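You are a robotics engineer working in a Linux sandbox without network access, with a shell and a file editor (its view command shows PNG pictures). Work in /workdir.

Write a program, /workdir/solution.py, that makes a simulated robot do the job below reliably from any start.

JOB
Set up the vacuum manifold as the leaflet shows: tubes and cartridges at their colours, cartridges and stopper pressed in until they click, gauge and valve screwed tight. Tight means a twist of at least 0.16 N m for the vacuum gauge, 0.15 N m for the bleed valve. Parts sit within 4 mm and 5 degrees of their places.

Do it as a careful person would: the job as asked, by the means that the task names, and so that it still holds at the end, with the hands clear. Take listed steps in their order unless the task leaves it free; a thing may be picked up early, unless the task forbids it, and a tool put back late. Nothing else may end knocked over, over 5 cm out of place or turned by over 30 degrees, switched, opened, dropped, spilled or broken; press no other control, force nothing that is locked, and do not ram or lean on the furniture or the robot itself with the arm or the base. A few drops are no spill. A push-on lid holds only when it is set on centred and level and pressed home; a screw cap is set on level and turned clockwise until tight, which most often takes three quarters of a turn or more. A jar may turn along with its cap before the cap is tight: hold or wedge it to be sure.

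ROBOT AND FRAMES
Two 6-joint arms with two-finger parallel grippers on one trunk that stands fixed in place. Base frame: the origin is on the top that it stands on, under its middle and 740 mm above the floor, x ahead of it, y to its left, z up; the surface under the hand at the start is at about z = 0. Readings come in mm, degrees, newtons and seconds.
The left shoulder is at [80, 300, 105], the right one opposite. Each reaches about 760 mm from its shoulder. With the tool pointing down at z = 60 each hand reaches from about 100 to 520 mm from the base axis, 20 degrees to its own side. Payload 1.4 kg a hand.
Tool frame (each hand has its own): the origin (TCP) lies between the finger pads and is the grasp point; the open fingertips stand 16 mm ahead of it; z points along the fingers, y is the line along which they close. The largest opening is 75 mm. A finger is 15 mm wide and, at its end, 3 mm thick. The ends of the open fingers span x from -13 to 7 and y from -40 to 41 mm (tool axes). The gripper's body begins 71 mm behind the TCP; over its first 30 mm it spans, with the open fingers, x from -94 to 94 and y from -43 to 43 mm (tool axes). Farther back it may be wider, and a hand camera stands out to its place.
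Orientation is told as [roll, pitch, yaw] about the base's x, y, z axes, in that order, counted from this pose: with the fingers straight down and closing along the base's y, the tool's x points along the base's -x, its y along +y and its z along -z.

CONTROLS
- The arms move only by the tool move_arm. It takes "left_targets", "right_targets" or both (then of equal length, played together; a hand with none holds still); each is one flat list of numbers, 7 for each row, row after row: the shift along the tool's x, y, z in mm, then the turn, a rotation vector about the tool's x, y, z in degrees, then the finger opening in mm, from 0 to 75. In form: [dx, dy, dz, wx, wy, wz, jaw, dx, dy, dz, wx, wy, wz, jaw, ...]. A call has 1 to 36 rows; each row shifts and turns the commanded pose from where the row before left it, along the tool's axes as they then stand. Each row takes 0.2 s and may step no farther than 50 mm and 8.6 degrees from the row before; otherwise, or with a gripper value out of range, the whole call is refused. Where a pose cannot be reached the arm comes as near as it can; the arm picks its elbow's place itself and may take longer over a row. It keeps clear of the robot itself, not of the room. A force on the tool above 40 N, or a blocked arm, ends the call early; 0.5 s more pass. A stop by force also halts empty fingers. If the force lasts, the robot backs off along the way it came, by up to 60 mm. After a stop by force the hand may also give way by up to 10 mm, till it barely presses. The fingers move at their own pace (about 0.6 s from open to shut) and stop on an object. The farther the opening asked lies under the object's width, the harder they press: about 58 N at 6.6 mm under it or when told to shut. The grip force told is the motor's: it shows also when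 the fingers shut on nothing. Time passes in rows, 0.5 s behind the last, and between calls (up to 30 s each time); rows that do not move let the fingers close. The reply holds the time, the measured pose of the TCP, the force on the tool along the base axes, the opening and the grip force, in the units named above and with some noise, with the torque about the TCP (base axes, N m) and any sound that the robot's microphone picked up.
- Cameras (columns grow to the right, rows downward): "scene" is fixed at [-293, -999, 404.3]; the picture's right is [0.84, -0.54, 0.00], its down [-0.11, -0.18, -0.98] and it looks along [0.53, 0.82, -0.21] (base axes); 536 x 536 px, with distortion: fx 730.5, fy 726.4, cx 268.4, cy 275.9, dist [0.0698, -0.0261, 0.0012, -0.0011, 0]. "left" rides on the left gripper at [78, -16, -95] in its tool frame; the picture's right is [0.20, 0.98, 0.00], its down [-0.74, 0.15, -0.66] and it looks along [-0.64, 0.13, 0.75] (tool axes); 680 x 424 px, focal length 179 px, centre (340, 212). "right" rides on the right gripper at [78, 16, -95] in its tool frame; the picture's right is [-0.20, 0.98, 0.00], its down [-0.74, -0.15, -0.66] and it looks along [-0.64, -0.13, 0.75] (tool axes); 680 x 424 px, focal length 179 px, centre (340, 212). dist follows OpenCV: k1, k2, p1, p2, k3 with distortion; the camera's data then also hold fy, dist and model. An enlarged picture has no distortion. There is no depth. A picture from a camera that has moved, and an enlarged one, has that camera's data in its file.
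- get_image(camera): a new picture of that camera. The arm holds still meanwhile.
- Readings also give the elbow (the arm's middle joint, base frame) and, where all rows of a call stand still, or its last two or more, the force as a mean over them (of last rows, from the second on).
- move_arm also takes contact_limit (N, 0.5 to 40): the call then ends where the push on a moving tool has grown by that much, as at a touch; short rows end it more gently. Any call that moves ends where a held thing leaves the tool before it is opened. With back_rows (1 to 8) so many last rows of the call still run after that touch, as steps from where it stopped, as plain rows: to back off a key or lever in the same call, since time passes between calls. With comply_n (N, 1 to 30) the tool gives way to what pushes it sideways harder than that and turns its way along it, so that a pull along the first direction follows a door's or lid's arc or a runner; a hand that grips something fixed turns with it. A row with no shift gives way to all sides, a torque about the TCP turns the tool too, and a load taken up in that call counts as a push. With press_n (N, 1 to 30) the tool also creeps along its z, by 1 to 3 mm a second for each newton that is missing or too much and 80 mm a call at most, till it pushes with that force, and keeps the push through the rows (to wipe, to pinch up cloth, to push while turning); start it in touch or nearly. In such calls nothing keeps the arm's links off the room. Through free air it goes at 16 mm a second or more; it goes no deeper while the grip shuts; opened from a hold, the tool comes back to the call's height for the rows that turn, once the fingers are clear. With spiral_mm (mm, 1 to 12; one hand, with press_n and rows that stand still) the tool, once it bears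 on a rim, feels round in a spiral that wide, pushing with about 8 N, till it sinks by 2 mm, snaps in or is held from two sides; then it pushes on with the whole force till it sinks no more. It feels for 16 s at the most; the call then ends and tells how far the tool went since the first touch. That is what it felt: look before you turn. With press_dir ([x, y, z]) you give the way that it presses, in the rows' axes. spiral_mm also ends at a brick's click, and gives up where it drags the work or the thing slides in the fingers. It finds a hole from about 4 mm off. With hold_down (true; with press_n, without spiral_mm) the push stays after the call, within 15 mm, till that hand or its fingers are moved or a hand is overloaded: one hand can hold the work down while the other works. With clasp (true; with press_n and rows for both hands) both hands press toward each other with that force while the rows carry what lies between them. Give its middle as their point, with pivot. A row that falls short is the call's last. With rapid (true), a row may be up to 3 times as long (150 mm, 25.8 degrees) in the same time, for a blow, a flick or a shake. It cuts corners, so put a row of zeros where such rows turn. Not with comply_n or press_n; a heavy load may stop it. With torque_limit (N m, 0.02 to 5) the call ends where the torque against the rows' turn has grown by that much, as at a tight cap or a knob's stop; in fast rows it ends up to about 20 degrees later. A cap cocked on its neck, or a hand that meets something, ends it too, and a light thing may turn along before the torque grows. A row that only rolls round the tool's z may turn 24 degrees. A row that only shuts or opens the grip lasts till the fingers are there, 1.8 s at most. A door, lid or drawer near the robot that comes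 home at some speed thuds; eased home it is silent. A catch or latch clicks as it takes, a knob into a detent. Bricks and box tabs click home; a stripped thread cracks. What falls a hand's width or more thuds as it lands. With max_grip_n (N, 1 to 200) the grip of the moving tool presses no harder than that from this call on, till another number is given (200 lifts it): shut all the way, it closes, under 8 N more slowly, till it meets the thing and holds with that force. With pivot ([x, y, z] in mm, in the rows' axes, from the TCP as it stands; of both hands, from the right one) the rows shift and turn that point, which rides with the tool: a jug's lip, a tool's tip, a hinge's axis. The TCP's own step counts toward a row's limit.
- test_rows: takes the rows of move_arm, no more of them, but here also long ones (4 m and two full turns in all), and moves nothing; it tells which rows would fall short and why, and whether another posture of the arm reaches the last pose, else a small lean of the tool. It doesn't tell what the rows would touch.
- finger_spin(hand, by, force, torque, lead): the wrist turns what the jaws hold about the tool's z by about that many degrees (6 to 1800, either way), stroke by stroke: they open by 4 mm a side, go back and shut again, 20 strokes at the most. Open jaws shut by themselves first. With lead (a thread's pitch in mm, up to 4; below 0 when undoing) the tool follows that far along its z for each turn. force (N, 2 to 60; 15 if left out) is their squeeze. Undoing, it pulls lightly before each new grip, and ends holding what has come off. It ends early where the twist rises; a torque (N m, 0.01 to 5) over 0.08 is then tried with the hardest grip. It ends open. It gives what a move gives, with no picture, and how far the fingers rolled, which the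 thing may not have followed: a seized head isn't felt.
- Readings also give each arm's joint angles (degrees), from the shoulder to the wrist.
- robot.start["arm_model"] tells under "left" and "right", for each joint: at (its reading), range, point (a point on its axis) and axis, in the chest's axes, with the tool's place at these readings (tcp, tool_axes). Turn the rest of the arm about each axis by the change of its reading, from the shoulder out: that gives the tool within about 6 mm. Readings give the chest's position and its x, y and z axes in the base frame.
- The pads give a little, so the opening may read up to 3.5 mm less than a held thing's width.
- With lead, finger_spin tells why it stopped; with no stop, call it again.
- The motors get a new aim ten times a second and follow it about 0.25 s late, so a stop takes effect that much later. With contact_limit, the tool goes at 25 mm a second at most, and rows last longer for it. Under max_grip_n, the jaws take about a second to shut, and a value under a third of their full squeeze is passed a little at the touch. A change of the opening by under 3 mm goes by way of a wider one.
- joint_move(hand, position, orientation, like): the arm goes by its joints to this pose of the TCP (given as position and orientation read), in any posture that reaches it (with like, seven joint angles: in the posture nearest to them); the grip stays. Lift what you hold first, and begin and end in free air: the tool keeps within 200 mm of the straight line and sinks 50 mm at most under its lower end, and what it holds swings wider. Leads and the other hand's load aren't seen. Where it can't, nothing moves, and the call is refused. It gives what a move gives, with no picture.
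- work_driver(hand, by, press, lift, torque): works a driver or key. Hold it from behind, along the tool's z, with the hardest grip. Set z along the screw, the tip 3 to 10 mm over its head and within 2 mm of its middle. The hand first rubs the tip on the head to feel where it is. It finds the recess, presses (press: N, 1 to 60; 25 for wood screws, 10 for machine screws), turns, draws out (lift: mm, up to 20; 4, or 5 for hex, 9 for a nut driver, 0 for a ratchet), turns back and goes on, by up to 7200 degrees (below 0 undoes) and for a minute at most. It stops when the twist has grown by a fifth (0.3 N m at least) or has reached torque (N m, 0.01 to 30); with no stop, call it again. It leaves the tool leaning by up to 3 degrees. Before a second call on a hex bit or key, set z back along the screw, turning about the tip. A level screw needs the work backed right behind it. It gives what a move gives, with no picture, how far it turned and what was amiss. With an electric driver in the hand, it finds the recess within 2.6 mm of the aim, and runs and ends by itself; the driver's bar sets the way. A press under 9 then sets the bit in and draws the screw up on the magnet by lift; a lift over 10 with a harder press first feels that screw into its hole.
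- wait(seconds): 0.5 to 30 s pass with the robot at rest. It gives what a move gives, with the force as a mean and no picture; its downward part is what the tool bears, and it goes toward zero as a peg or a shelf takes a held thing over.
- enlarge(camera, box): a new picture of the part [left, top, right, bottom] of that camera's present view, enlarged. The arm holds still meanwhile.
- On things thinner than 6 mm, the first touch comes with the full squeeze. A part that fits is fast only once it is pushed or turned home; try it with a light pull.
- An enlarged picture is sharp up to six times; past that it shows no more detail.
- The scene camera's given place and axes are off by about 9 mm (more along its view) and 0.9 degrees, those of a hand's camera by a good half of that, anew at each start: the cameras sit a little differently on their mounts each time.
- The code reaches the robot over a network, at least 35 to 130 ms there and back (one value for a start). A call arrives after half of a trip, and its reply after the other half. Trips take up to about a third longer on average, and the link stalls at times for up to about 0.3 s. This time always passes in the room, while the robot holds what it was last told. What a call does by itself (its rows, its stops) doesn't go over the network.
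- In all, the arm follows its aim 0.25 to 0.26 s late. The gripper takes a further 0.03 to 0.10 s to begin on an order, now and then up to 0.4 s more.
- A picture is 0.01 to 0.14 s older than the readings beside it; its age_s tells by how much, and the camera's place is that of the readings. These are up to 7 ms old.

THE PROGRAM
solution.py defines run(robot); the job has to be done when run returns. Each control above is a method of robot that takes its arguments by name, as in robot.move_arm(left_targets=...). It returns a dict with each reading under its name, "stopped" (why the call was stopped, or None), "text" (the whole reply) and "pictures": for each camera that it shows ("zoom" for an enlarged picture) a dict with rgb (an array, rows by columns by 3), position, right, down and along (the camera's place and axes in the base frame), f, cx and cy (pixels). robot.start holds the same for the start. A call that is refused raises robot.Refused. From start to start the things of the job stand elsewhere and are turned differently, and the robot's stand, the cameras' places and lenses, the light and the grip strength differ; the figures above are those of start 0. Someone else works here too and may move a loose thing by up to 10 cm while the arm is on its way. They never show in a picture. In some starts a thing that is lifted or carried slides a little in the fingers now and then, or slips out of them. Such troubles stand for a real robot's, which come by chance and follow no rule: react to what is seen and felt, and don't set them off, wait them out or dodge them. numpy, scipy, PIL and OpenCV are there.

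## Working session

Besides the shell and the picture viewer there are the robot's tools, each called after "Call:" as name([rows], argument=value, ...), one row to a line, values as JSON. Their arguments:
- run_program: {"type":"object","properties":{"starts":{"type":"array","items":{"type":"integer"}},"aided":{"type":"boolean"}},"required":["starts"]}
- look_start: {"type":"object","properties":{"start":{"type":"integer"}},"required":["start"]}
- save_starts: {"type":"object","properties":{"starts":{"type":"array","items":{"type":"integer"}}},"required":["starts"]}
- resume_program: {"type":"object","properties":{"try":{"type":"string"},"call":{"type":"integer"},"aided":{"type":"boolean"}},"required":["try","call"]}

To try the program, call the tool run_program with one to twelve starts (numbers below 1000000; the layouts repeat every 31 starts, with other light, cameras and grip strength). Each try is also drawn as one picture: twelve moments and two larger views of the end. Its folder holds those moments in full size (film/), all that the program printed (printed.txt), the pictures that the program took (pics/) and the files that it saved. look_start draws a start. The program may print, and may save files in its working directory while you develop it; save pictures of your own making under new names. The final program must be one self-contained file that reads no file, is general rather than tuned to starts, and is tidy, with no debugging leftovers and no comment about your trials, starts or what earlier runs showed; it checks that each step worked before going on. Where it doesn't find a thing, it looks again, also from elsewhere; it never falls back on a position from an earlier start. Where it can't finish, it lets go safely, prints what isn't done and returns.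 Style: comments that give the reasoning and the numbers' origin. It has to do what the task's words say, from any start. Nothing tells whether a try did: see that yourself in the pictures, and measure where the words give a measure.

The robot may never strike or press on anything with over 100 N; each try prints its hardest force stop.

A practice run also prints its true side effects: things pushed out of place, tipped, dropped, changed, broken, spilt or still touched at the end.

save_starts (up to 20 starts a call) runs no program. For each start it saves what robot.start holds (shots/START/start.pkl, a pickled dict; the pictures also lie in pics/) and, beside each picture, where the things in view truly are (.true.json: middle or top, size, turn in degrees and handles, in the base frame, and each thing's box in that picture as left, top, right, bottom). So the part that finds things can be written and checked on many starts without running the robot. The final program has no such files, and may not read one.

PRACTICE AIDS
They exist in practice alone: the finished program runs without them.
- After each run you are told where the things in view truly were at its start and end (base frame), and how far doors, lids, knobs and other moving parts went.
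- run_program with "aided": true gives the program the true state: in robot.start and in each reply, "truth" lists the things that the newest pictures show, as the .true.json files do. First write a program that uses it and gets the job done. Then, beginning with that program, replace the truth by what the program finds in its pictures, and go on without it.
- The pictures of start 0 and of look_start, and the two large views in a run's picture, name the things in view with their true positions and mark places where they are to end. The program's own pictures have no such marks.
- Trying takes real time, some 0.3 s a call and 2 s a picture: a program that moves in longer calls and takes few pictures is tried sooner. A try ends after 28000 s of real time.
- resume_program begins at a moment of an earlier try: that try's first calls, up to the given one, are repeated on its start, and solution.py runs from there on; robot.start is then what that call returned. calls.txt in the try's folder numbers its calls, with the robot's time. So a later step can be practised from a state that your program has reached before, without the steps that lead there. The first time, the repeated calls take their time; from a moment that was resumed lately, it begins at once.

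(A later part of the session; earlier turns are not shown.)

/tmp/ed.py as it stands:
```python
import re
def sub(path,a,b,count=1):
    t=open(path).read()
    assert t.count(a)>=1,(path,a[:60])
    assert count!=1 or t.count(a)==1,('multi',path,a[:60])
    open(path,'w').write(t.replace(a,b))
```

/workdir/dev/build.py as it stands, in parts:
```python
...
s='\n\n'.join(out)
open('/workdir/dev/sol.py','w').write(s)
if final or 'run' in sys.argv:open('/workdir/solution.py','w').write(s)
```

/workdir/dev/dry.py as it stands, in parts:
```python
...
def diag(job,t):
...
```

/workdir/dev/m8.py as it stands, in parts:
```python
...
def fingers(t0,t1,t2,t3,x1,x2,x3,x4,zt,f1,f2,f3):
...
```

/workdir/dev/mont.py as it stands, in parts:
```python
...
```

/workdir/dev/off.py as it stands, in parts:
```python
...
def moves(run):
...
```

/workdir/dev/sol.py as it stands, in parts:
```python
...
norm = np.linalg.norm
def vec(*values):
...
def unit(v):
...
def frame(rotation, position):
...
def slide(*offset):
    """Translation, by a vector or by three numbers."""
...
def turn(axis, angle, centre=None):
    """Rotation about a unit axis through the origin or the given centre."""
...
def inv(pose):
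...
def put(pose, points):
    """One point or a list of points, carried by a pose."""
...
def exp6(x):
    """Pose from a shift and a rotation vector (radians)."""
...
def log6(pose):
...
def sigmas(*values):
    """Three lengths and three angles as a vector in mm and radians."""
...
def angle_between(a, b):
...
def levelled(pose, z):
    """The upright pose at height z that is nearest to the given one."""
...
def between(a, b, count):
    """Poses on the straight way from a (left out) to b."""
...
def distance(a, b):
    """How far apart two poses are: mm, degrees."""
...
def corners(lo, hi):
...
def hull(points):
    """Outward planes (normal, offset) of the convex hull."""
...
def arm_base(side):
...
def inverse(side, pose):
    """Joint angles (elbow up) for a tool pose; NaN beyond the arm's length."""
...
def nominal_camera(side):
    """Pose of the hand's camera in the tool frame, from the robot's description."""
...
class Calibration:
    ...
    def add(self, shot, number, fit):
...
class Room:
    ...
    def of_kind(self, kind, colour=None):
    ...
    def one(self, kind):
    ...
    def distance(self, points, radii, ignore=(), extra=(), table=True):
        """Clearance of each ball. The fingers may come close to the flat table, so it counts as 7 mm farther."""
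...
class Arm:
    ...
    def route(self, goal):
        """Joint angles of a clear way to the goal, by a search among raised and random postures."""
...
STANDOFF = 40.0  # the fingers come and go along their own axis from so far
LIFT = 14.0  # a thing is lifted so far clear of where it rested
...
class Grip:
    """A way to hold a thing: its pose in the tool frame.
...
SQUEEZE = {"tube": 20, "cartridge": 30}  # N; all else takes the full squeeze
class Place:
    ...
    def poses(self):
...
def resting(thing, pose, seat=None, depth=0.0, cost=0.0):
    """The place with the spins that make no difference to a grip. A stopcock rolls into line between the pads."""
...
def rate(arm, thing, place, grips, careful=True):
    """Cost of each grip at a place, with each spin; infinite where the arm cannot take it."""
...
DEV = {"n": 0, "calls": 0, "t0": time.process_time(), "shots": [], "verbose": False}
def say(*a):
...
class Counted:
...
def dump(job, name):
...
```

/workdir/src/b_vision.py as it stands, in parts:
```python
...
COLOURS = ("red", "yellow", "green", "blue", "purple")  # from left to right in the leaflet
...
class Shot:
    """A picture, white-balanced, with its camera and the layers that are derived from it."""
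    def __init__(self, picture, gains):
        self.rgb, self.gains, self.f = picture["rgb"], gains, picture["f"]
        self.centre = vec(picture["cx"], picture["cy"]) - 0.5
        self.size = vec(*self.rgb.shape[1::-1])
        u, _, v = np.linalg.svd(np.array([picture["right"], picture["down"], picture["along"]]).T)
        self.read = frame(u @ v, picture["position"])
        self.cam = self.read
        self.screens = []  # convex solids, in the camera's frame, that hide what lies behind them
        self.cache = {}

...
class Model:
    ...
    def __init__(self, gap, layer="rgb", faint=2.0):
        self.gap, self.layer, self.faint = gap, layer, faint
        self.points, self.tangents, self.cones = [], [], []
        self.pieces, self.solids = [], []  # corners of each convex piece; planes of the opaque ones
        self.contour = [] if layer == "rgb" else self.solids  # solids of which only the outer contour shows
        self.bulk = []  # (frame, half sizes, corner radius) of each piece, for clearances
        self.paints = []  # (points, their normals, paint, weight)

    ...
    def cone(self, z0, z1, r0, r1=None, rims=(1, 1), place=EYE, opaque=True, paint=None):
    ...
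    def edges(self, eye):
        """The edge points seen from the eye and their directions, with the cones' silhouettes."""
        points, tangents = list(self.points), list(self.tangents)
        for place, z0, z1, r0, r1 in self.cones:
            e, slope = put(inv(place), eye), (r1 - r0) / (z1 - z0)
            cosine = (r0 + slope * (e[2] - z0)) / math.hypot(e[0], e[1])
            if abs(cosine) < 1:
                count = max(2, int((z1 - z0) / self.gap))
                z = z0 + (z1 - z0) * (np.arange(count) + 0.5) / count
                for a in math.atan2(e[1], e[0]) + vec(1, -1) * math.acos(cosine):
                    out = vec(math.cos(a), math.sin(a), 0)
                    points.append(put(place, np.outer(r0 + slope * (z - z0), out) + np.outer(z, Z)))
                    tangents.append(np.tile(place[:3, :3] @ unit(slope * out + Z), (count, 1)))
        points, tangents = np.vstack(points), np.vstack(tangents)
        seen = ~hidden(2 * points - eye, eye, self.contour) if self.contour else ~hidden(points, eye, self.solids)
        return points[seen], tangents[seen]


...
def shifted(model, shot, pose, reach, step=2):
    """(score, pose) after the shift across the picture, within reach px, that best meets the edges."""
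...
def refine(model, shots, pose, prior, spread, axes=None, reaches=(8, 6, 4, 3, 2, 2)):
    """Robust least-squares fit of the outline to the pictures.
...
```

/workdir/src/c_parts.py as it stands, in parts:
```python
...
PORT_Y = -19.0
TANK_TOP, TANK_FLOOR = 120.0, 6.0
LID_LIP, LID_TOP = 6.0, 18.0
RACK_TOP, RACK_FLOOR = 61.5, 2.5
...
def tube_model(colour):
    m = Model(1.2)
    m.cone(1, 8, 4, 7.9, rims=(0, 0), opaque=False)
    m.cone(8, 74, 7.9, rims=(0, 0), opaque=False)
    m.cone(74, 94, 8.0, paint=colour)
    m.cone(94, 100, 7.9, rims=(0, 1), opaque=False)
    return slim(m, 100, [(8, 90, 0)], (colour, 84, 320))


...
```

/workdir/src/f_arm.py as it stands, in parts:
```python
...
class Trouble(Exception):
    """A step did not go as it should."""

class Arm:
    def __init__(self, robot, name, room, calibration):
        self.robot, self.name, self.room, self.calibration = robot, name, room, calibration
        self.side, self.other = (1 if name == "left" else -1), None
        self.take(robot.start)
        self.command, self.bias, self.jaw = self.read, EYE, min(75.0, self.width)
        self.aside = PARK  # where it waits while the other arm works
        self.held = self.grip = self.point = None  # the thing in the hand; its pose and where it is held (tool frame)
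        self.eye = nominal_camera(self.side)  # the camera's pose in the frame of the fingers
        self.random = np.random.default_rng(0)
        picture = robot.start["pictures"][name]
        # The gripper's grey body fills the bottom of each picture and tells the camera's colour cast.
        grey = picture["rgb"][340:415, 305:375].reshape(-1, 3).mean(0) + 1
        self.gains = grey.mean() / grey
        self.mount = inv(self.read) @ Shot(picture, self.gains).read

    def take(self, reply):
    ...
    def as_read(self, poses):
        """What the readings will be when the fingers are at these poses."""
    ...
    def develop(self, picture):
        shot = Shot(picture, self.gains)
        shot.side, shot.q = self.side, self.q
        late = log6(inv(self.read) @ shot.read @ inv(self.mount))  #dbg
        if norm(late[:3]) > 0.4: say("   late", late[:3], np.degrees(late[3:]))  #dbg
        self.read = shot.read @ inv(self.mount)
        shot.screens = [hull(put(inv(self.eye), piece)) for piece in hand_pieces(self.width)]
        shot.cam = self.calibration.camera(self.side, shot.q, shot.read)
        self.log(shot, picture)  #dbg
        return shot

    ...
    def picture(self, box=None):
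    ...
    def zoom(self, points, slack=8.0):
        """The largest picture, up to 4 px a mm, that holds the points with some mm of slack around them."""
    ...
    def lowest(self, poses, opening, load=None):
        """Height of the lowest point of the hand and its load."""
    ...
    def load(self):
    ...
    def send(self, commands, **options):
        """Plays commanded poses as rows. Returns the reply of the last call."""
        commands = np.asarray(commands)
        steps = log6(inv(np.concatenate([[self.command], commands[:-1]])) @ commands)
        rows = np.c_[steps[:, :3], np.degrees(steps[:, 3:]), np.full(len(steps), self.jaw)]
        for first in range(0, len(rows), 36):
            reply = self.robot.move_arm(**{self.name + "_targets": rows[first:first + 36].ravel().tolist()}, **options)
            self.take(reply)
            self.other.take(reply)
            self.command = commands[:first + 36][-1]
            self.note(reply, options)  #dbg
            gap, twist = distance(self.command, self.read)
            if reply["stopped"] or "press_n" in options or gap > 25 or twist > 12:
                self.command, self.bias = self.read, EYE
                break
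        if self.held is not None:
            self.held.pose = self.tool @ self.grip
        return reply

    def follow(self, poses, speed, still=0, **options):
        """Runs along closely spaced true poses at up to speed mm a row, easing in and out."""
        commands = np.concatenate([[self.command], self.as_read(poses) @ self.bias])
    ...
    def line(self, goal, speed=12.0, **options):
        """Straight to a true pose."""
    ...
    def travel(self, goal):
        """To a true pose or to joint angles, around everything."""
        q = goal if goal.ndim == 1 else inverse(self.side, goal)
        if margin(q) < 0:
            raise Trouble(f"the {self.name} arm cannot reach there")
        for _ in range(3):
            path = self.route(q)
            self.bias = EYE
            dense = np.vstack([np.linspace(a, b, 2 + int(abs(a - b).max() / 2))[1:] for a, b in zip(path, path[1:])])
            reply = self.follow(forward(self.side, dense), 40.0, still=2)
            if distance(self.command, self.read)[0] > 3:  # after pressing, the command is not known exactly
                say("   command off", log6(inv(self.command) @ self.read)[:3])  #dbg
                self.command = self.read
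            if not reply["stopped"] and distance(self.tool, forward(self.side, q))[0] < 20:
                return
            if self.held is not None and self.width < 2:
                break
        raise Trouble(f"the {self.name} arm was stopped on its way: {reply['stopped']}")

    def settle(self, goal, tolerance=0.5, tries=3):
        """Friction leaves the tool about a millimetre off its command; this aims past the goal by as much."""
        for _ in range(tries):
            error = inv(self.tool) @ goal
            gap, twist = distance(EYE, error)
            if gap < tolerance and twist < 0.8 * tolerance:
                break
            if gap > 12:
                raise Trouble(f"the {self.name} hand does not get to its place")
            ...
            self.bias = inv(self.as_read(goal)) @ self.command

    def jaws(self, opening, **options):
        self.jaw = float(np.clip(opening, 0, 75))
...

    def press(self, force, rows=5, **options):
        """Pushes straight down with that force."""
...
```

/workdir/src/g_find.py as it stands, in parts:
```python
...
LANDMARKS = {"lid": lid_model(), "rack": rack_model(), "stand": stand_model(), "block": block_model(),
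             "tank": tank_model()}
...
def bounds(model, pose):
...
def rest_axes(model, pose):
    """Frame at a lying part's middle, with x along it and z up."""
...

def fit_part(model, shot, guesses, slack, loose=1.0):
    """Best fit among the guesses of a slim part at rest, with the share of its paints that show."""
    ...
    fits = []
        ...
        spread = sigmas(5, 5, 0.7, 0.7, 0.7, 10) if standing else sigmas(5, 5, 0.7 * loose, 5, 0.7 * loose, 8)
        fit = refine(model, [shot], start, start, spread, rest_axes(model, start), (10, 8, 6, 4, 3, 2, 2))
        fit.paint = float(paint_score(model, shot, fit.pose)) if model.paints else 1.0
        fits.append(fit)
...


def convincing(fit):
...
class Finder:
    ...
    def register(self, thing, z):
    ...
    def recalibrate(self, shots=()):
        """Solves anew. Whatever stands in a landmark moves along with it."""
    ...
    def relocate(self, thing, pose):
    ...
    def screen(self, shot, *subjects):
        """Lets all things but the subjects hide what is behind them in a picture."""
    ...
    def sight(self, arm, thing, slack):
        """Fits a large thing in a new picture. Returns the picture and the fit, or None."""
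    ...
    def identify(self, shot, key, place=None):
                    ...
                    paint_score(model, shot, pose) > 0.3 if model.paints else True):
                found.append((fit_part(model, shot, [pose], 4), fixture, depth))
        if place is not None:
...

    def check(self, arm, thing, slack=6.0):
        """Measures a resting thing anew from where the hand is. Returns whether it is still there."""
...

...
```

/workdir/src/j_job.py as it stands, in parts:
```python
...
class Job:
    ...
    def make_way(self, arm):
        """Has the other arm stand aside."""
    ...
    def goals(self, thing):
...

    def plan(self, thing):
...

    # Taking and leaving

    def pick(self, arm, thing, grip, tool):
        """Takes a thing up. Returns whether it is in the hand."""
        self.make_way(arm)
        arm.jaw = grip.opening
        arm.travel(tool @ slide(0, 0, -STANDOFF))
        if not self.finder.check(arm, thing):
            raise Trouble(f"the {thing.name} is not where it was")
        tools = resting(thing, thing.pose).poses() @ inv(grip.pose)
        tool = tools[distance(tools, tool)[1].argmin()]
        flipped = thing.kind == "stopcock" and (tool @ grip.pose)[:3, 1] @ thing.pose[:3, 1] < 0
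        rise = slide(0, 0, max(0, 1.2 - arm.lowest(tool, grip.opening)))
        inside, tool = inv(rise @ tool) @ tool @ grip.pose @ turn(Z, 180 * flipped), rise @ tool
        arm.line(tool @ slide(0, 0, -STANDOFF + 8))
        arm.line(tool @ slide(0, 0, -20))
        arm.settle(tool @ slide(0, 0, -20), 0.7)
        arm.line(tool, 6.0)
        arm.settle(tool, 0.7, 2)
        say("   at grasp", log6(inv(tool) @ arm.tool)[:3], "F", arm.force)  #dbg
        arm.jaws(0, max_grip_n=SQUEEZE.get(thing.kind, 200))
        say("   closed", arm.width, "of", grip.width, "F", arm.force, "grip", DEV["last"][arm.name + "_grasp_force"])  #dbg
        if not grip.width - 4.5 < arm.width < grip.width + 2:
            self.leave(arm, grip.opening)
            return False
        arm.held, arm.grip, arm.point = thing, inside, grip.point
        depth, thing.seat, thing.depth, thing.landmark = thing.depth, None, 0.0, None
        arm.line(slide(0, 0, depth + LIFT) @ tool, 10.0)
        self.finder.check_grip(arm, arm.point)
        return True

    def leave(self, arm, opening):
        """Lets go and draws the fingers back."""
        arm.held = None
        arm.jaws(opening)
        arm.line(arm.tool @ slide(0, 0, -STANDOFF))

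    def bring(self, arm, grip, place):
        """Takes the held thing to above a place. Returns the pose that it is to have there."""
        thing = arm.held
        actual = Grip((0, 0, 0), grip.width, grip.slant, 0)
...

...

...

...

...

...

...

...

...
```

View /tmp/w/m.png

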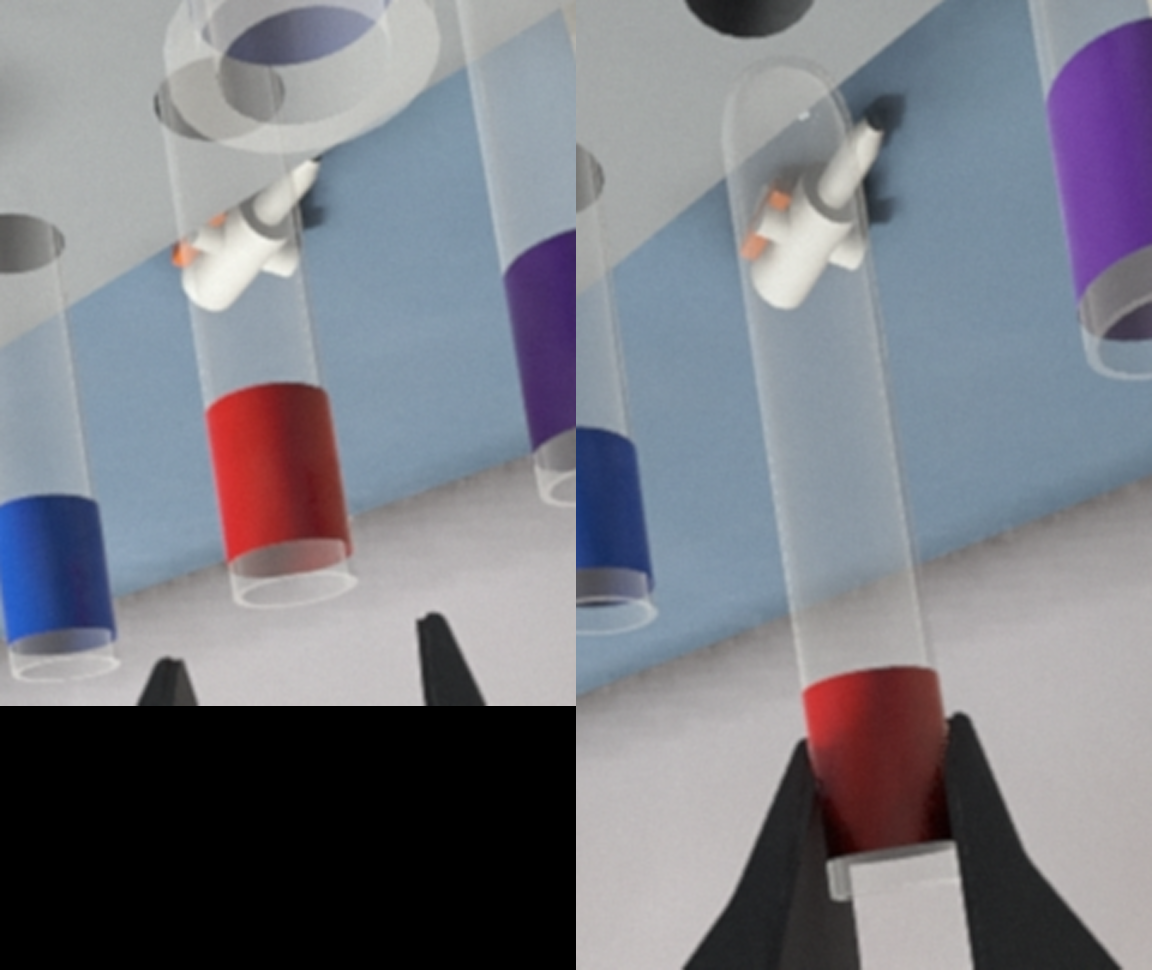

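```bash
cd /workdir; cat > /tmp/e.py <<'E'
import sys; sys.path.insert(0,'/workdir/dev')
from ed import sub
B='/workdir/src/b_vision.py'
sub(B,"""        u, _, v = np.linalg.svd(np.array([picture["right"], picture["down"], picture["along"]]).T)
        self.read = frame(u @ v, picture["position"])
""","""        u, _, v = np.linalg.svd(np.array([picture["right"], picture["down"], picture["along"]]).T)
        self.read = frame(u @ v, picture["position"])
""")
sub(B,"self.points, self.tangents, self.cones = [], [], []","self.points, self.tangents, self.cones, self.bowls = [], [], [], []")
sub(B,"""        points, tangents = np.vstack(points), np.vstack(tangents)
        seen =""","""        for centre, radius in self.bowls:  # lower halves of balls
            ray, a = unit(eye - centre), np.linspace(0, 2 * np.pi, int(8 * radius / self.gap))[:, None]
            out = np.cos(a) * unit(np.cross(ray, Z)) + np.sin(a) * unit(np.cross(ray, np.cross(ray, Z)))
            points.append((centre + radius * out)[out[:, 2] < 0])
            tangents.append(np.cross(ray, out)[out[:, 2] < 0])
        points, tangents = np.vstack(points), np.vstack(tangents)
        seen =""")
C='/workdir/src/c_parts.py'
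sub(C,"TANK_TOP, TANK_FLOOR = 120.0, 6.0","TANK_TOP, TANK_FLOOR = 120.0, 8.0")
sub(C,"""    m.cone(1, 8, 4, 7.9, rims=(0, 0), opaque=False)
    m.cone(8, 74, 7.9, rims=(0, 0), opaque=False)
""","""    m.cone(0, 8, 4, 7.9, rims=(0, 0), opaque=False)
    m.cones, m.bowls = [], [(vec(0, 0, 7.9), 7.9)]
    m.cone(8, 74, 7.9, rims=(0, 0), opaque=False)
""")
F='/workdir/src/f_arm.py'
sub(F,"""        late = log6(inv(self.read) @ shot.read @ inv(self.mount))  #dbg
        if norm(late[:3]) > 0.4: say("   late", late[:3], np.degrees(late[3:]))  #dbg
        self.read = shot.read @ inv(self.mount)
""","""        shot.read[:3, 3] = put(self.read, self.mount[:3, 3])  # the place that comes with it is a little off
""")
sub(F,"""        self.eye = nominal_camera(self.side)  # the camera's pose in the frame of the fingers
""","""        self.mount = self.eye = nominal_camera(self.side)  # the camera's pose in the tool frame: as told, as measured
""")
sub(F,"""        picture = robot.start["pictures"][name]
""","")
sub(F,"""grey = picture["rgb"][340""","""grey = robot.start["pictures"][name]["rgb"][340""")
sub(F,"""        self.mount = inv(self.read) @ Shot(picture, self.gains).read
""","")
t=open(F).read()
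a=t.index("    def settle("); b=t.index("    def jaws(")
t=t[:a]+'''    def step(self, pose):
        """A short move to a true pose. Returns by how much the held thing's tip, or the tool, misses its place."""
        aim = self.as_read(pose) @ self.bias
        gap, twist = distance(self.command, aim)
        reply = self.send(between(self.command, aim, 1 + int(max(gap / 6, twist / 3))))
        if reply["stopped"]:
            raise Trouble(f"the {self.name} arm was stopped: {reply['stopped']}")
        tip = np.zeros(3) if self.held is None else self.grip[:3, 3]
        say("      step", put(self.tool, tip) - put(pose, tip))  #dbg
        return put(self.tool, tip) - put(pose, tip)

    def creep(self, poses):
        """Steps through true poses in free air. Returns the last miss.

        Friction makes the tool lag by up to 3 mm, but steadily while it goes one way: each step makes
        up for the lag that the steps before have shown.
        """
        for k, pose in enumerate(poses):
            miss = self.step(pose)
            if norm(miss) > (8 if k < 2 else 3.5):
                raise Trouble(f"something holds the {self.name} hand back")
            self.bias = exp6(0.8 * log6(inv(self.tool) @ pose)) @ self.bias
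        return miss

'''+t[b:]
t=t.replace('''        if self.held is not None:
            self.held.pose = self.tool @ self.grip
        return reply
''','''        if self.held is not None:
            self.held.pose = self.tool @ self.grip
            if "left the tool" in (reply["stopped"] or "") or self.width < 3:
                raise Lost(f"the {self.held.name} slipped out of the fingers")
        return reply
''').replace('''            if self.held is not None and self.width < 2:
                break
''','').replace('''class Arm:
''','''class Lost(Trouble):
    """The thing that is being worked with is not where it should be."""


class Arm:
''')
open(F,'w').write(t)

G='/workdir/src/g_find.py'
t=open(G).read()
a=t.index("    def check(self")
t=t[:a]+'''    def check_large(self, arm, thing, slack=6.0):
        """Measures a large thing anew from where the hand is. Returns whether it shows there."""
        seen = self.sight(arm, thing, slack)
        if seen:
            shot, fit = seen
            if thing.landmark is None or distance(fit.pose, thing.pose)[0] > 4:
                height = thing.pose[2, 3] if thing.landmark is None else self.calibration.heights[thing.landmark]
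                self.relocate(thing, levelled(fit.pose, height))
                self.register(thing, height)
            self.calibration.add(shot, thing.landmark, fit)
            say("   residual", self.recalibrate()[-1].round(1))  #dbg
            self.recalibrate()
        return bool(seen)

    def check(self, arm, thing, slack=6.0):
        """Measures a resting thing anew from where the hand is. Returns whether it is still there."""
        if thing.kind in LANDMARKS:
            return self.check_large(arm, thing, slack)
        if thing.seat is not None:
            self.check_large(arm, thing.seat, slack)
        shot = self.screen(arm.zoom(bounds(thing.model, thing.pose), slack + 6), thing)
        guesses = [thing.pose]
        if thing.seat is None and abs(thing.pose[2, 2]) < 0.8:
            axes = rest_axes(thing.model, thing.pose)
            guesses += [axes @ turn(Z, a) @ inv(axes) @ thing.pose for a in (-7, 7)]
        fit = fit_part(thing.model, shot, guesses, slack, seated=thing.seat is not None)
        self.show(thing.name, thing.model, shot, fit)  #dbg
        if convincing(fit):
            say("   moved by", fit.pose[:3, 3] - thing.pose[:3, 3], "tilt", angle_between(fit.pose[:3, 2], thing.pose[:3, 2]).round(1))  #dbg
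            thing.pose = fit.pose
        return convincing(fit)

    def check_grip(self, arm, shot=None):
        """Measures how the held thing sits in the fingers. Returns whether it shows there."""
        thing, tool, point = arm.held, arm.tool, arm.point
        shot = shot or self.screen(arm.zoom(bounds(thing.model, tool @ arm.grip), 8), thing)
        # The pads fix it along y; it can slide along them and swing between them.
        axes, best = tool @ slide(point), None
        spread = sigmas(1.5, 0.5, 1.5, 1, 4, 4 if thing.kind in LANDMARKS else 1.5)
        for swings, slips in (((0,), (0,)), ((0, -5, 5, -10, 10, -18, 18, -28, 28), (0, -3, 3, -7, -12))):
            guesses = [axes @ turn(Y, a) @ inv(axes) @ tool @ arm.grip @ slide(0, 0, d) for a in swings for d in slips]
            tries = sorted((shifted(thing.model, shot, g, 8) + (g,) for g in guesses), key=lambda t: -t[0])
            for _, start, guess in tries[:3]:
                fit = refine(thing.model, [shot], start, guess, spread, axes, (9, 6, 4, 3, 2, 2))
                best = fit if best is None or fit.good > best.good + 0.02 else best
            if best.good > 0.7:
                break
        self.show("held " + thing.name, thing.model, shot, best)  #dbg
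        if best.count > 25 and best.good > 0.5:
            change = log6(slide(-point) @ inv(tool) @ best.pose @ inv(arm.grip) @ slide(point))  #dbg
            say("   grip changed", change[:3], np.degrees(change[3:]), "tip", best.pose[:3, 3] - put(tool, arm.grip[:3, 3]), "sd", np.sqrt(np.diag(np.linalg.inv(best.information)))[:3].round(2).tolist())  #dbg
            arm.grip, thing.pose = inv(tool) @ best.pose, best.pose
        return best.count > 25 and best.good > 0.5

    def take_aim(self, arm, seat, pose):
        """Measures the held part and its hole in one close picture. Returns the pose as it shows there."""
        thing = arm.held
        points = np.vstack([bounds(thing.model, thing.pose), put(pose, corners((-25, -25, 0), (25, 25, 0)))])
        shot = self.screen(arm.zoom(points, 6), thing, seat)
        self.check_grip(arm, shot)
        shot.screens += [hull(put(inv(shot.cam) @ thing.pose, piece)) for piece in thing.model.pieces]
        fit = refine(seat.model, [shot], seat.pose, seat.pose, sigmas(0.8, 0.8, 0.6, 0.2, 0.2, 0.3),
                     reaches=(6, 4, 3, 2, 2))
        self.show("aim " + seat.name, seat.model, shot, fit)  #dbg
        say("   aim changed", (fit.pose @ inv(seat.pose) @ pose)[:3, 3] - pose[:3, 3])  #dbg
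        return fit.pose @ inv(seat.pose) @ pose if fit.good > 0.6 else pose
'''
open(G,'w').write(t)
sub(G,"def fit_part(model, shot, guesses, slack, loose=1.0):","def fit_part(model, shot, guesses, slack, loose=1.0, seated=False):")
sub(G,"""        fit = refine(model, [shot], start, start, spread, rest_axes(model, start), (10, 8, 6, 4, 3, 2, 2))
""","""        prior, axes = start, rest_axes(model, start)
        if seated:  # its hole fixes it better than one picture does
            prior, axes, spread = guess, slide(guess[:3, 3]), sigmas(0.5, 0.5, 1, 0.6, 0.6, 10)
        fit = refine(model, [shot], start, prior, spread, axes, (10, 8, 6, 4, 3, 2, 2))
""")
sub(G,"found.append((fit_part(model, shot, [pose], 4), fixture, depth))","found.append((fit_part(model, shot, [pose], 4, seated=True), fixture, depth))")

J='/workdir/src/j_job.py'
t=open(J).read()
t=t[:t.index("    # Taking and leaving")]+'''    # Taking and leaving

    def pick(self, arm, thing, grip, tool):
        """Takes hold of a thing."""
        self.make_way(arm)
        arm.jaw = grip.opening
        arm.travel(tool @ slide(0, 0, -STANDOFF))
        if not self.finder.check(arm, thing):
            raise Lost(f"the {thing.name} is not where it was")
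        tools = resting(thing, thing.pose).poses() @ inv(grip.pose)
        tool = tools[distance(tools, tool)[1].argmin()]
        flipped = thing.kind == "stopcock" and (tool @ grip.pose)[:3, 1] @ thing.pose[:3, 1] < 0
        pose = tool @ grip.pose @ turn(Z, 180 * flipped)
        tool = slide(0, 0, max(0, 1.2 - arm.lowest(tool, grip.opening))) @ tool
        arm.creep([tool @ slide(0, 0, -back) for back in (31, 22, 14, 6, 0)])
        arm.jaws(0, max_grip_n=SQUEEZE.get(thing.kind, 200))
        say("   closed", arm.width, "of", grip.width, "grip", DEV["last"][arm.name + "_grasp_force"])  #dbg
        if not grip.width - 4.5 < arm.width < grip.width + 2:
            self.leave(arm, grip.opening)
            raise Lost(f"the fingers missed the {thing.name}")
        arm.held, arm.grip, arm.point = thing, inv(tool) @ pose, grip.point

    def leave(self, arm, opening):
        """Lets go and draws the fingers back."""
        arm.held = None
        arm.jaws(opening)
        arm.line(arm.tool @ slide(0, 0, -STANDOFF))

    def lift(self, arm):
        thing = arm.held
        depth, thing.seat, thing.depth, thing.landmark = thing.depth, None, 0.0, None
        arm.line(slide(0, 0, depth + LIFT) @ arm.tool, 10.0)
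        self.finder.check_grip(arm)

    def bring(self, arm, grip, place):
        """Takes the held thing to above a place. Returns the pose that it is to have there."""
        thing = arm.held
        actual = Grip((0, 0, 0), grip.width, grip.slant, 0)
        actual.pose, actual.opening = arm.grip, grip.opening
        costs = rate(arm, thing, place, [actual])[0]
        if not np.isfinite(costs.min()):
            costs = rate(arm, thing, place, [grip])[0]
        pose, seat = place.poses()[costs.argmin()], place.seat
        arm.travel(slide(0, 0, place.depth + LIFT) @ pose @ inv(arm.grip))
        self.finder.check_grip(arm)
        if seat is not None and seat.kind != "tank":
            relative = inv(seat.pose) @ pose
            say("   seat seen", self.finder.check_large(arm, seat, 4))  #dbg
            pose = seat.pose @ relative
        return pose

    def sink(self, arm, pose, top, bottom):
        """Lowers the held thing from one height above its pose to another. Returns whether nothing stopped it."""
        heights = [top - 3.5, top - 7] + list(np.arange(top - 12, bottom, -12))
        for height in [h for h in heights if h > bottom + 1] + [bottom]:
            miss = arm.step(slide(0, 0, height) @ pose @ inv(arm.grip))
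            if miss[2] > 2.2:
                return False
        return True

    def lay(self, arm, pose):
        """Sets the held thing down on the table."""
        arm.creep([slide(0, 0, height) @ pose @ inv(arm.grip) for height in (9, 5, 2.5, 0.3)])

    def insert(self, arm, place, pose):
        """Puts the held part's tip into a hole and lowers it by the place's depth."""
        thing = arm.held
        mouth = place.depth if thing.kind != "tube" or not place.final else place.seat.pose[2, 3] + RACK_TOP - pose[2, 3]

        def tool_at(height):
            return slide(0, 0, height) @ pose @ inv(arm.grip)

        if mouth < place.depth:
            arm.line(tool_at(mouth + 18), 10.0)
        arm.creep([tool_at(mouth + height) for height in (11, 7)])
        pose = self.finder.take_aim(arm, place.seat, pose)
        arm.creep([tool_at(mouth + height) for height in (4.5, 2.5, 1)])
        if not self.sink(arm, pose, mouth, 0):
            say("   BLOCKED")  #dbg
            arm.step(tool_at(mouth + 1))
            arm.press(10, spiral_mm=4)
            say("   spiral", thing.pose[:3, 3] - pose[:3, 3])  #dbg
        return pose

    def ease_in(self, arm, place, pose):
        """Brings the rack or the lid into the tank's mouth, which leaves it only a millimetre or two.

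        Its near corner dips in first, well inside; then it is drawn against both walls and levelled.
        """
        signs = np.sign(put(inv(pose), arm_base(arm.side))[:2])
        corner = np.r_[signs * (100, 41), 0]

        def tool_at(inward, depth, lean):
            tilt = turn(X, -signs[1] * 5 * lean, corner) @ turn(Y, signs[0] * 2 * lean, corner)
            return pose @ slide(*(-signs * inward), place.depth - depth) @ tilt @ inv(arm.grip)

        arm.creep([tool_at(5, depth, 1) for depth in (-10, -6, -2)])
        for args in ((5, 3.5, 1), (-5, 3.5, 1), (-5, 4, 0.5), (-4, 4.5, 0)):
            arm.step(tool_at(*args))
        if arm.held.kind == "lid":
            return arm.step(tool_at(0, place.depth + 2, 0))[2] < 4
        arm.step(tool_at(-2, 11, 0))
        return self.sink(arm, pose, place.depth - 11, 0)

    def carry(self, thing):
        """Takes a thing to its place or a step nearer. Returns whether it is at its place."""
        _, arm, grip, tool, place = self.plan(thing)
        self.pick(arm, thing, grip, tool)
        self.lift(arm)
        pose = self.bring(arm, grip, place)
        if place.seat is None:
            self.lay(arm, pose)
        elif place.seat.kind == "tank":
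            if not self.ease_in(arm, place, pose):
                raise Trouble("not in")
        else:
            pose = self.insert(arm, place, pose)
        if DEV.get("stop") == thing.name and place.final:  #dbg
            DEV.update(arm=arm, grip=grip, pose=pose, place=place)  #dbg
            return  #dbg
        self.leave(arm, grip.opening)
        thing.seat, thing.depth, thing.done = place.seat, place.depth, place.final
        if thing.kind in LANDMARKS:
            thing.pose = levelled(thing.pose, pose[2, 3])
        elif thing.kind == "tube" and place.final:
            thing.pose = self.goals(thing)[0].pose @ slide(0, 0, -1.5)
        elif place.seat is not None:
            thing.pose = pose
        say("   seen", self.finder.check(arm, thing), thing.pose[:3, 3] - pose[:3, 3])  #dbg
        return place.final
'''
open(J,'w').write(t)
E
python3 /tmp/e.py
cat > src/z_dev.py <<'E'
def resume(robot, path):
    job, DEV["calls"], DEV["n"] = load(path)
    job.robot = Counted(robot)
    for a in job.arms:
        a.robot = job.robot
    return job


def run(robot):
    job = resume(robot, "/workdir/runs/015_start10/end.pkl")
    rack, tank = job.room.one("rack"), job.room.one("tank")
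    rack.seat, rack.done = tank, True
    job.finder.register(rack, 8.0)
    try:
        for c in COLOURS:
            job.carry(job.room.of_kind("tube", c)[0])
        dump(job, "tubes")
        job.carry(job.room.one("lid"))
        dump(job, "lid")
    finally:
        dump(job, "end")
E
python3 dev/build.py run
```

```text
(no output)
```

Call:
resume_program(try="015_start10", call=181)

```text
start 10: the program crashed; ended at 318 s after 38 calls; force stops 0; side effects: none; picture: runs/016_start10/film.png
truly, at the start (base frame, mm): collection rack middle [222.0, 436.0, 53.0], turned -1.0 degrees; manifold lid middle [431.0, 519.0, 22.0], turned 79.0 degrees; red collection tube middle [458.0, -169.0, 54.0], turned -86.0 degrees; stopcock middle [255.0, -50.0, 6.0], turned 106.0 degrees; yellow collection tube middle [464.0, -257.0, 54.0], turned -86.0 degrees; stopcock middle [461.0, -334.0, 6.0], turned 132.0 degrees; green collection tube middle [452.0, -81.0, 54.0], turned -86.0 degrees; stopcock middle [166.0, -280.0, 6.0], turned 93.0 degrees; blue collection tube middle [461.0, -213.0, 54.0], turned -86.0 degrees; stopcock middle [227.0, 122.0, 6.0], turned 76.0 degrees; purple collection tube middle [455.0, -125.0, 54.0], turned -86.0 degrees; stopcock middle [534.0, -214.0, 6.0], turned 27.0 degrees; red cartridge middle [413.0, -216.0, 42.0], turned 94.0 degrees; yellow cartridge middle [356.0, -85.0, 9.0], turned -176.0 degrees; green cartridge middle [379.0, -314.0, 9.0], turned -139.0 degrees; blue cartridge middle [407.0, -128.0, 42.0], turned 94.0 degrees
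truly, at the end (base frame, mm): collection rack middle [296.0, 453.0, 64.0], turned -39.0 degrees; manifold lid middle [431.0, 519.0, 22.0], turned 79.0 degrees; red collection tube middle [309.0, 194.0, 58.0], turned 41.0 degrees; stopcock middle [255.0, -50.0, 6.0], turned 106.0 degrees; yellow collection tube middle [464.0, -257.0, 54.0], turned -86.0 degrees; stopcock middle [461.0, -334.0, 6.0], turned 132.0 degrees; green collection tube middle [452.0, -81.0, 54.0], turned -86.0 degrees; stopcock middle [166.0, -280.0, 6.0], turned 93.0 degrees; blue collection tube middle [461.0, -213.0, 54.0], turned -86.0 degrees; stopcock middle [227.0, 122.0, 6.0], turned 76.0 degrees; purple collection tube middle [455.0, -125.0, 54.0], turned -86.0 degrees; stopcock middle [534.0, -214.0, 6.0], turned 27.0 degrees; red cartridge middle [413.0, -216.0, 42.0], turned 94.0 degrees; yellow cartridge middle [356.0, -85.0, 9.0], turned -176.0 degrees; green cartridge middle [379.0, -314.0, 9.0], turned -139.0 degrees; blue cartridge middle [407.0, -128.0, 42.0], turned 94.0 degrees
CHECKPOINT end call 219 cpu 4
Traceback (most recent call last):
  File "solution.py", line 2295, in run
    job.carry(job.room.of_kind("tube", c)[0])
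    ~~~~~~~~~^^^^^^^^^^^^^^^^^^^^^^^^^^^^^^^^
  File "solution.py", line 2159, in carry
    self.pick(arm, thing, grip, tool)
    ~~~~~~~~~^^^^^^^^^^^^^^^^^^^^^^^^
  File "solution.py", line 2060, in pick
    raise Lost(f"the {thing.name} is not where it was")
<run_path>.Lost: the yellow tube is not where it was
```

```bash
cd /workdir; cat > dev/say.py <<'E'
import sys,re
out=[];last=False
for l in open(f'/workdir/runs/{sys.argv[1]}/say.txt'):
    l=l.rstrip(); n=int(re.match(r'\[(\d+)\]',l).group(1))
    if len(sys.argv)>2 and n<int(sys.argv[2]): continue
    if len(sys.argv)>3 and n>int(sys.argv[3]): break
    if ' step ' in l:
        s=re.sub(r'\s+',' ',l.split('step')[1]).replace('[ ','[').replace(' ]',']')
        if last: out[-1]+=s
        else: out.append(f'[{n}] steps'+s)
        last=True
    else: out.append(re.sub(r' +',' ',l)[:260]); last=False
print('\n'.join(out))
E
python3 dev/say.py 016_start10
```

```text
[181] plan red tube 2.9 hops 1 right slant 52.5 w 15.8
[182] [251s l ] F [ 1.2 -0.2 -2.3] T [0.03, 0.04, 0.03] e [-162.1 -66.3 -59.7] [ -3.4 -18.3 41.1] w 33.0 left hand out of reach, approached as far as the arm can: row 13 (row 13: joint 1 at its end (1 is at the shoulder); short by 22.0 mm and 4.0 degrees)
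[184] command off [-2.6 0.5 2.7]
[185] fit 104 stand g0.88 n368 p0.00 [ 425.2 -183.3 2.2]
[185] residual 0.7
[186] fit 105 red tube g0.67 n178 p1.00 [ 447. -180.4 3.9]
[186] moved by [-0.2 -0.8 -0.1] tilt 0.6
[187] steps [-0.2 -0.2 -0.7] [0.4 -0.7 1.5] [-0.2 -0.4 0.7] [0.5 0. -0.2] [-0.1 -0.1 0.1]
[192] closed 15.0 of 15.8 grip 19.4
[194] fit 106 held red tube g0.77 n204 p0.00 [ 453.2 -183.7 47.4]
[194] grip changed [-2. -0.5 0.8] [ 0.2 -2.8 -0.6] tip [ 4.9 -4.2 1.2] sd [0.36, 0.09, 0.09]
[196] fit 107 held red tube g0.62 n193 p0.00 [306.6 178.7 125.3]
[196] grip changed [ 0.7 0.4 -0.3] [-0.4 4.8 0.8] tip [-0.6 -8.2 -0.2] sd [0.22, 0.09, 0.08]
[197] fit 108 rack g0.06 n72 p0.00 [320. 101.1 12.7]
[197] seat seen False
[199] steps [3.2 -1.5 -4.9] [0.9 0.1 -0.8]
[201] fit 109 held red tube g0.60 n192 p0.00 [305.6 187.5 75.9]
[201] grip changed [-0.3 0. 0.3] [ 0. 0.2 -0.1] tip [0.1 0.1 0.1] sd [0.25, 0.11, 0.09]
[201] fit 109 aim rack g0.01 n130 p0.00 [322.1 101.9 8. ]
[201] aim changed [ 0.2 0. -0. ]
[202] steps [0. -1.1 -0.3] [-0.7 -0.1 0.4] [-0.5 0.1 -0.3] [0.1 0.3 0.2] [-0. 0.3 -0.2] [-0.1 0.6 0.9] [-0.1 0.1 0.8] [0.4 0.8 2.3]
[209] BLOCKED
[210] steps [1.3 2.6 2.1]
[211] spiral [ 2.6 4.9 -9.9]
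[214] fit 110 rack g0.24 n338 p0.00 [324.8 95. 12.6]
[215] fit 111 red tube g0.40 n152 p1.00 [306.4 187.1 9.8]
[215] seen False [ 0. 0. -8.]
[215] plan yellow tube 3.9 hops 1 right slant 45.0 w 15.8
[216] command off [ 0.8 1.8 -21. ]
[218] fit 112 stand g0.88 n525 p0.00 [ 423.2 -179.6 0.4]
[218] residual 0.7
[219] fit 113 yellow tube g0.40 n211 p1.00 [ 449.9 -270.2 5. ]
```

```bash
cd /workdir; tail -4 runs/015_start10/calls.txt; sed -n '128,134p;178,186p' runs/016_start10/calls.txt; python3 - <<'E'
import sys; sys.path.insert(0,'/workdir/dev')
from off import *
job=load('runs/015_start10/end.pkl')[0]
a=job.arms[0]; print(a.q,a.aside,a.posture,a.jaw,a.width,a.held,a.tool[:3,3],a.command[:3,3])
p=a.route(a.aside); print(p)
for m in moves('016_start10')[:3]: print(m['call'],m['q'],m['read'][:3,3],m['command'][:3,3],inverse(m['side'],m['command']))
E
```

```text
178 246.1 s enlarge
179 248.5 s move_arm
180 250.3 s move_arm
181 250.3 s enlarge
128 180.7 s move_arm
129 180.8 s enlarge
130 184.3 s move_arm
131 186.5 s move_arm
132 186.6 s enlarge
133 188.3 s move_arm
134 188.4 s enlarge
178 244.1 s enlarge
179 245.7 s move_arm
180 247.5 s move_arm
181 247.5 s enlarge
182 251.3 s move_arm
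183 253.9 s move_arm
184 258.3 s move_arm
185 258.4 s enlarge
186 258.8 s enlarge
[ 38.6  -5.9 110.1  47.1 102.6  21.9] [-75. -30.  95.  70.  90.   0.] [ 40.5  -6.9 111.1  46.9 102.3  22. ] 33.3 33.0 None [316.6 106.5 135.2] [326.2 115.1 135.7]
[[ 40.5  -6.9 111.1  46.9 102.3  22. ]
 [ 35.6 -17.6 108.4  60.  102.1  21.6]
 [-75.  -30.   95.   70.   90.    0. ]]
182 [-147.5  -35.2  109.6   74.4   61.1  -14.3] [-43.5 450.1 229.8] [118.6 516.4 289.5] [-71.9 -29.7  95.   70.1  94.8   2.8]
183 [-72.  -29.6  94.6  70.6  94.4   2.7] [118.6 515.  290.3] [118.6 516.4 289.5] [-71.9 -29.7  95.   70.1  94.8   2.8]
184 [ 37.2   3.7 109.5  32.2 136.   52.6] [ 425.  -143.1  135.5] [ 421.5 -141.8  134.9] [ 37.6   3.4 109.8  32.8 136.1  53.3]
```

View /workdir/runs/016_start10/film.png

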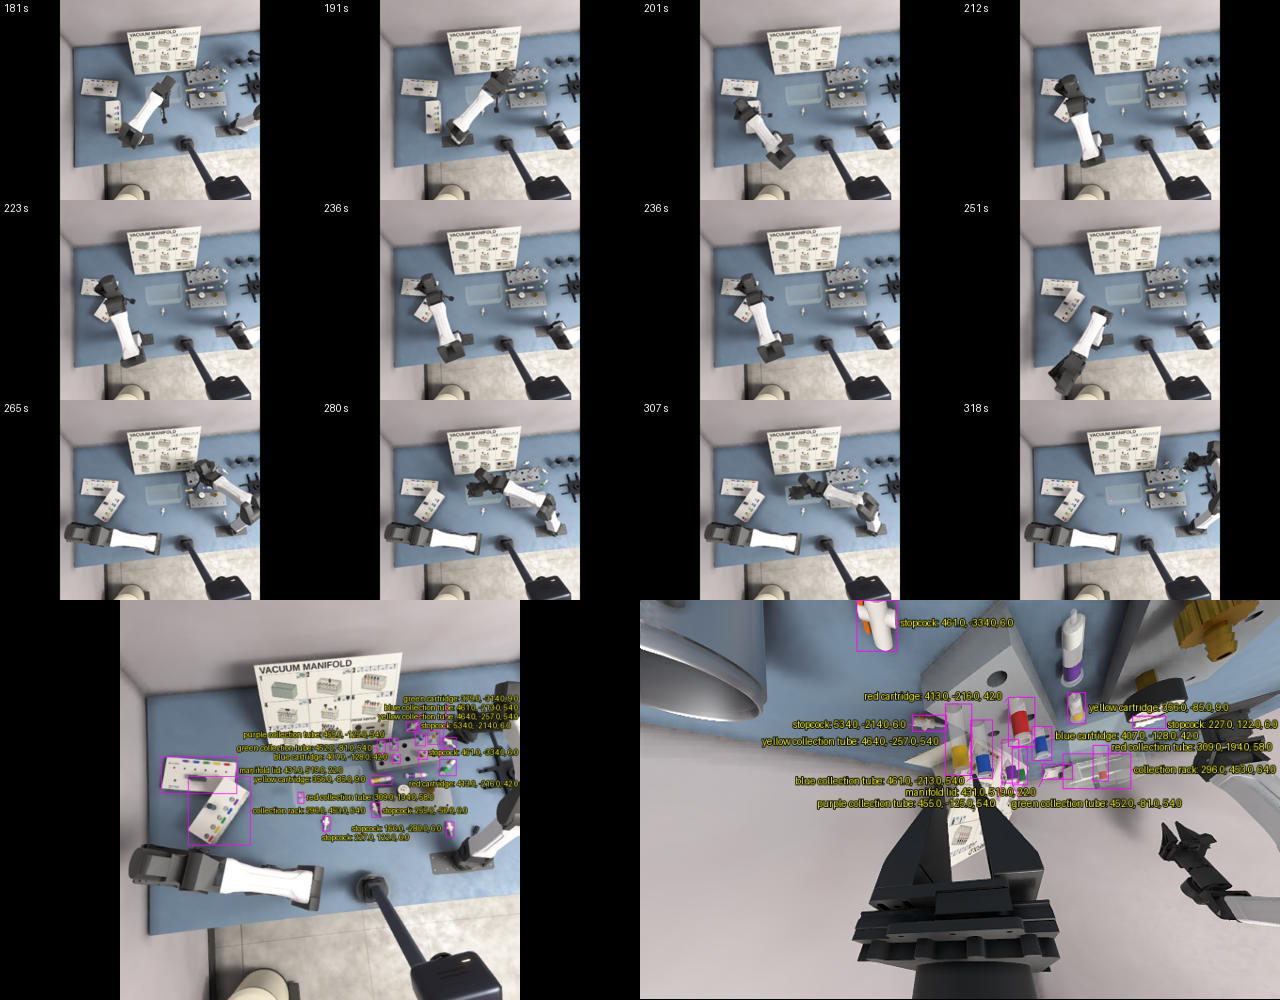

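```bash
cd /workdir; paste <(sed -n '146,156p' runs/015_start10/calls.txt) <(sed -n '146,156p' runs/016_start10/calls.txt); ls runs/016_start10/ runs/016_start10/film; ls runs/016_start10/pics | head; python3 - <<'E'
import sys; sys.path.insert(0,'/workdir/dev')
from off import *
M=moves('015_start10')
for m in M:
    if m['call'] in (148,150): print(m['call'],m['q'],m['read'][:3,3])
E
```

```text
146 202.7 s move_arm	146 202.7 s move_arm
147 204.1 s move_arm	147 204.1 s move_arm
148 205.0 s move_arm	148 205.0 s move_arm
149 205.1 s enlarge	149 205.1 s enlarge
150 209.7 s move_arm	150 207.6 s move_arm
151 209.8 s enlarge	151 207.7 s enlarge
152 209.9 s enlarge	152 207.9 s enlarge
153 211.7 s move_arm	153 209.6 s move_arm
154 212.5 s move_arm	154 210.4 s move_arm
155 213.3 s move_arm	155 211.2 s move_arm
156 214.1 s move_arm	156 212.0 s move_arm
runs/016_start10/:
calls.txt
end.pkl
film
film.png
fit
log
moves.pkl
pics
printed.txt
say.txt
solution.py

runs/016_start10/film:
00_181s.png
01_191s.png
02_201s.png
03_212s.png
04_223s.png
05_236s.png
06_236s.png
07_251s.png
08_265s.png
09_280s.png
10_307s.png
11_318s.png
210_zoom.json
210_zoom.png
215_zoom.json
215_zoom.png
216_zoom.json
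216_zoom.png
225_zoom.json
225_zoom.png
227_zoom.json
227_zoom.png
148 [-33.6 -25.7 130.4  52.4 110.5  36.2] [222.8 448.7 104.7]
150 [ 36.1   1.9  81.4  69.4 101.   19.2] [343.8 115.  224.5]
```

```bash
cd /workdir; python3 - <<'E'
import cv2,numpy as np
fs=['02_201s','03_212s','04_223s','05_236s']
ims=[cv2.imread(f'/workdir/runs/016_start10/film/{f}.png') for f in fs]; print(ims[0].shape)
ims=[cv2.resize(i[60:300,20:260],None,fx=2,fy=2,interpolation=cv2.INTER_CUBIC) for i in ims]
cv2.imwrite('/tmp/w/m.png',np.vstack([np.hstack(ims[:2]),np.hstack(ims[2:])]))
E
```

```text
(400, 640, 3)
```

View /tmp/w/m.png

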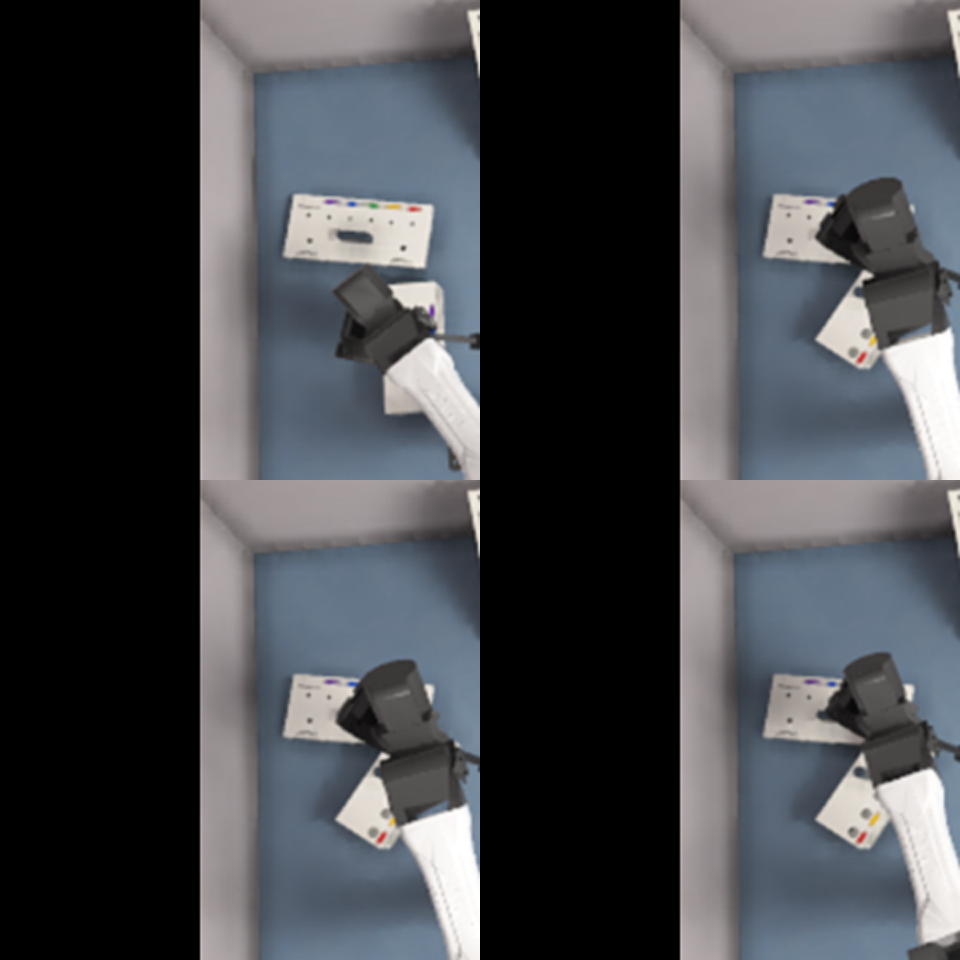

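```bash
cd /workdir; cat > dev/fits.py <<'E'
import sys,cv2,glob,numpy as np
run=sys.argv[1]; fs=[]
for a in sys.argv[2:]:
    n,_,key=a.partition(':')
    fs+=[f for f in sorted(glob.glob(f'/workdir/runs/{run}/fit/{int(n):04d}_*')) if key in f.split('/')[-1]]
ims=[cv2.resize(cv2.imread(f),(680,424)) for f in fs]
if len(ims)%2: ims.append(ims[0]*0)
cv2.imwrite('/tmp/w/m.png',np.vstack([np.hstack(ims[i:i+2]) for i in range(0,len(ims),2)]))
E
python3 dev/fits.py 016_start10 105 106 107 109:held 112 113
```

```text
(no output)
```

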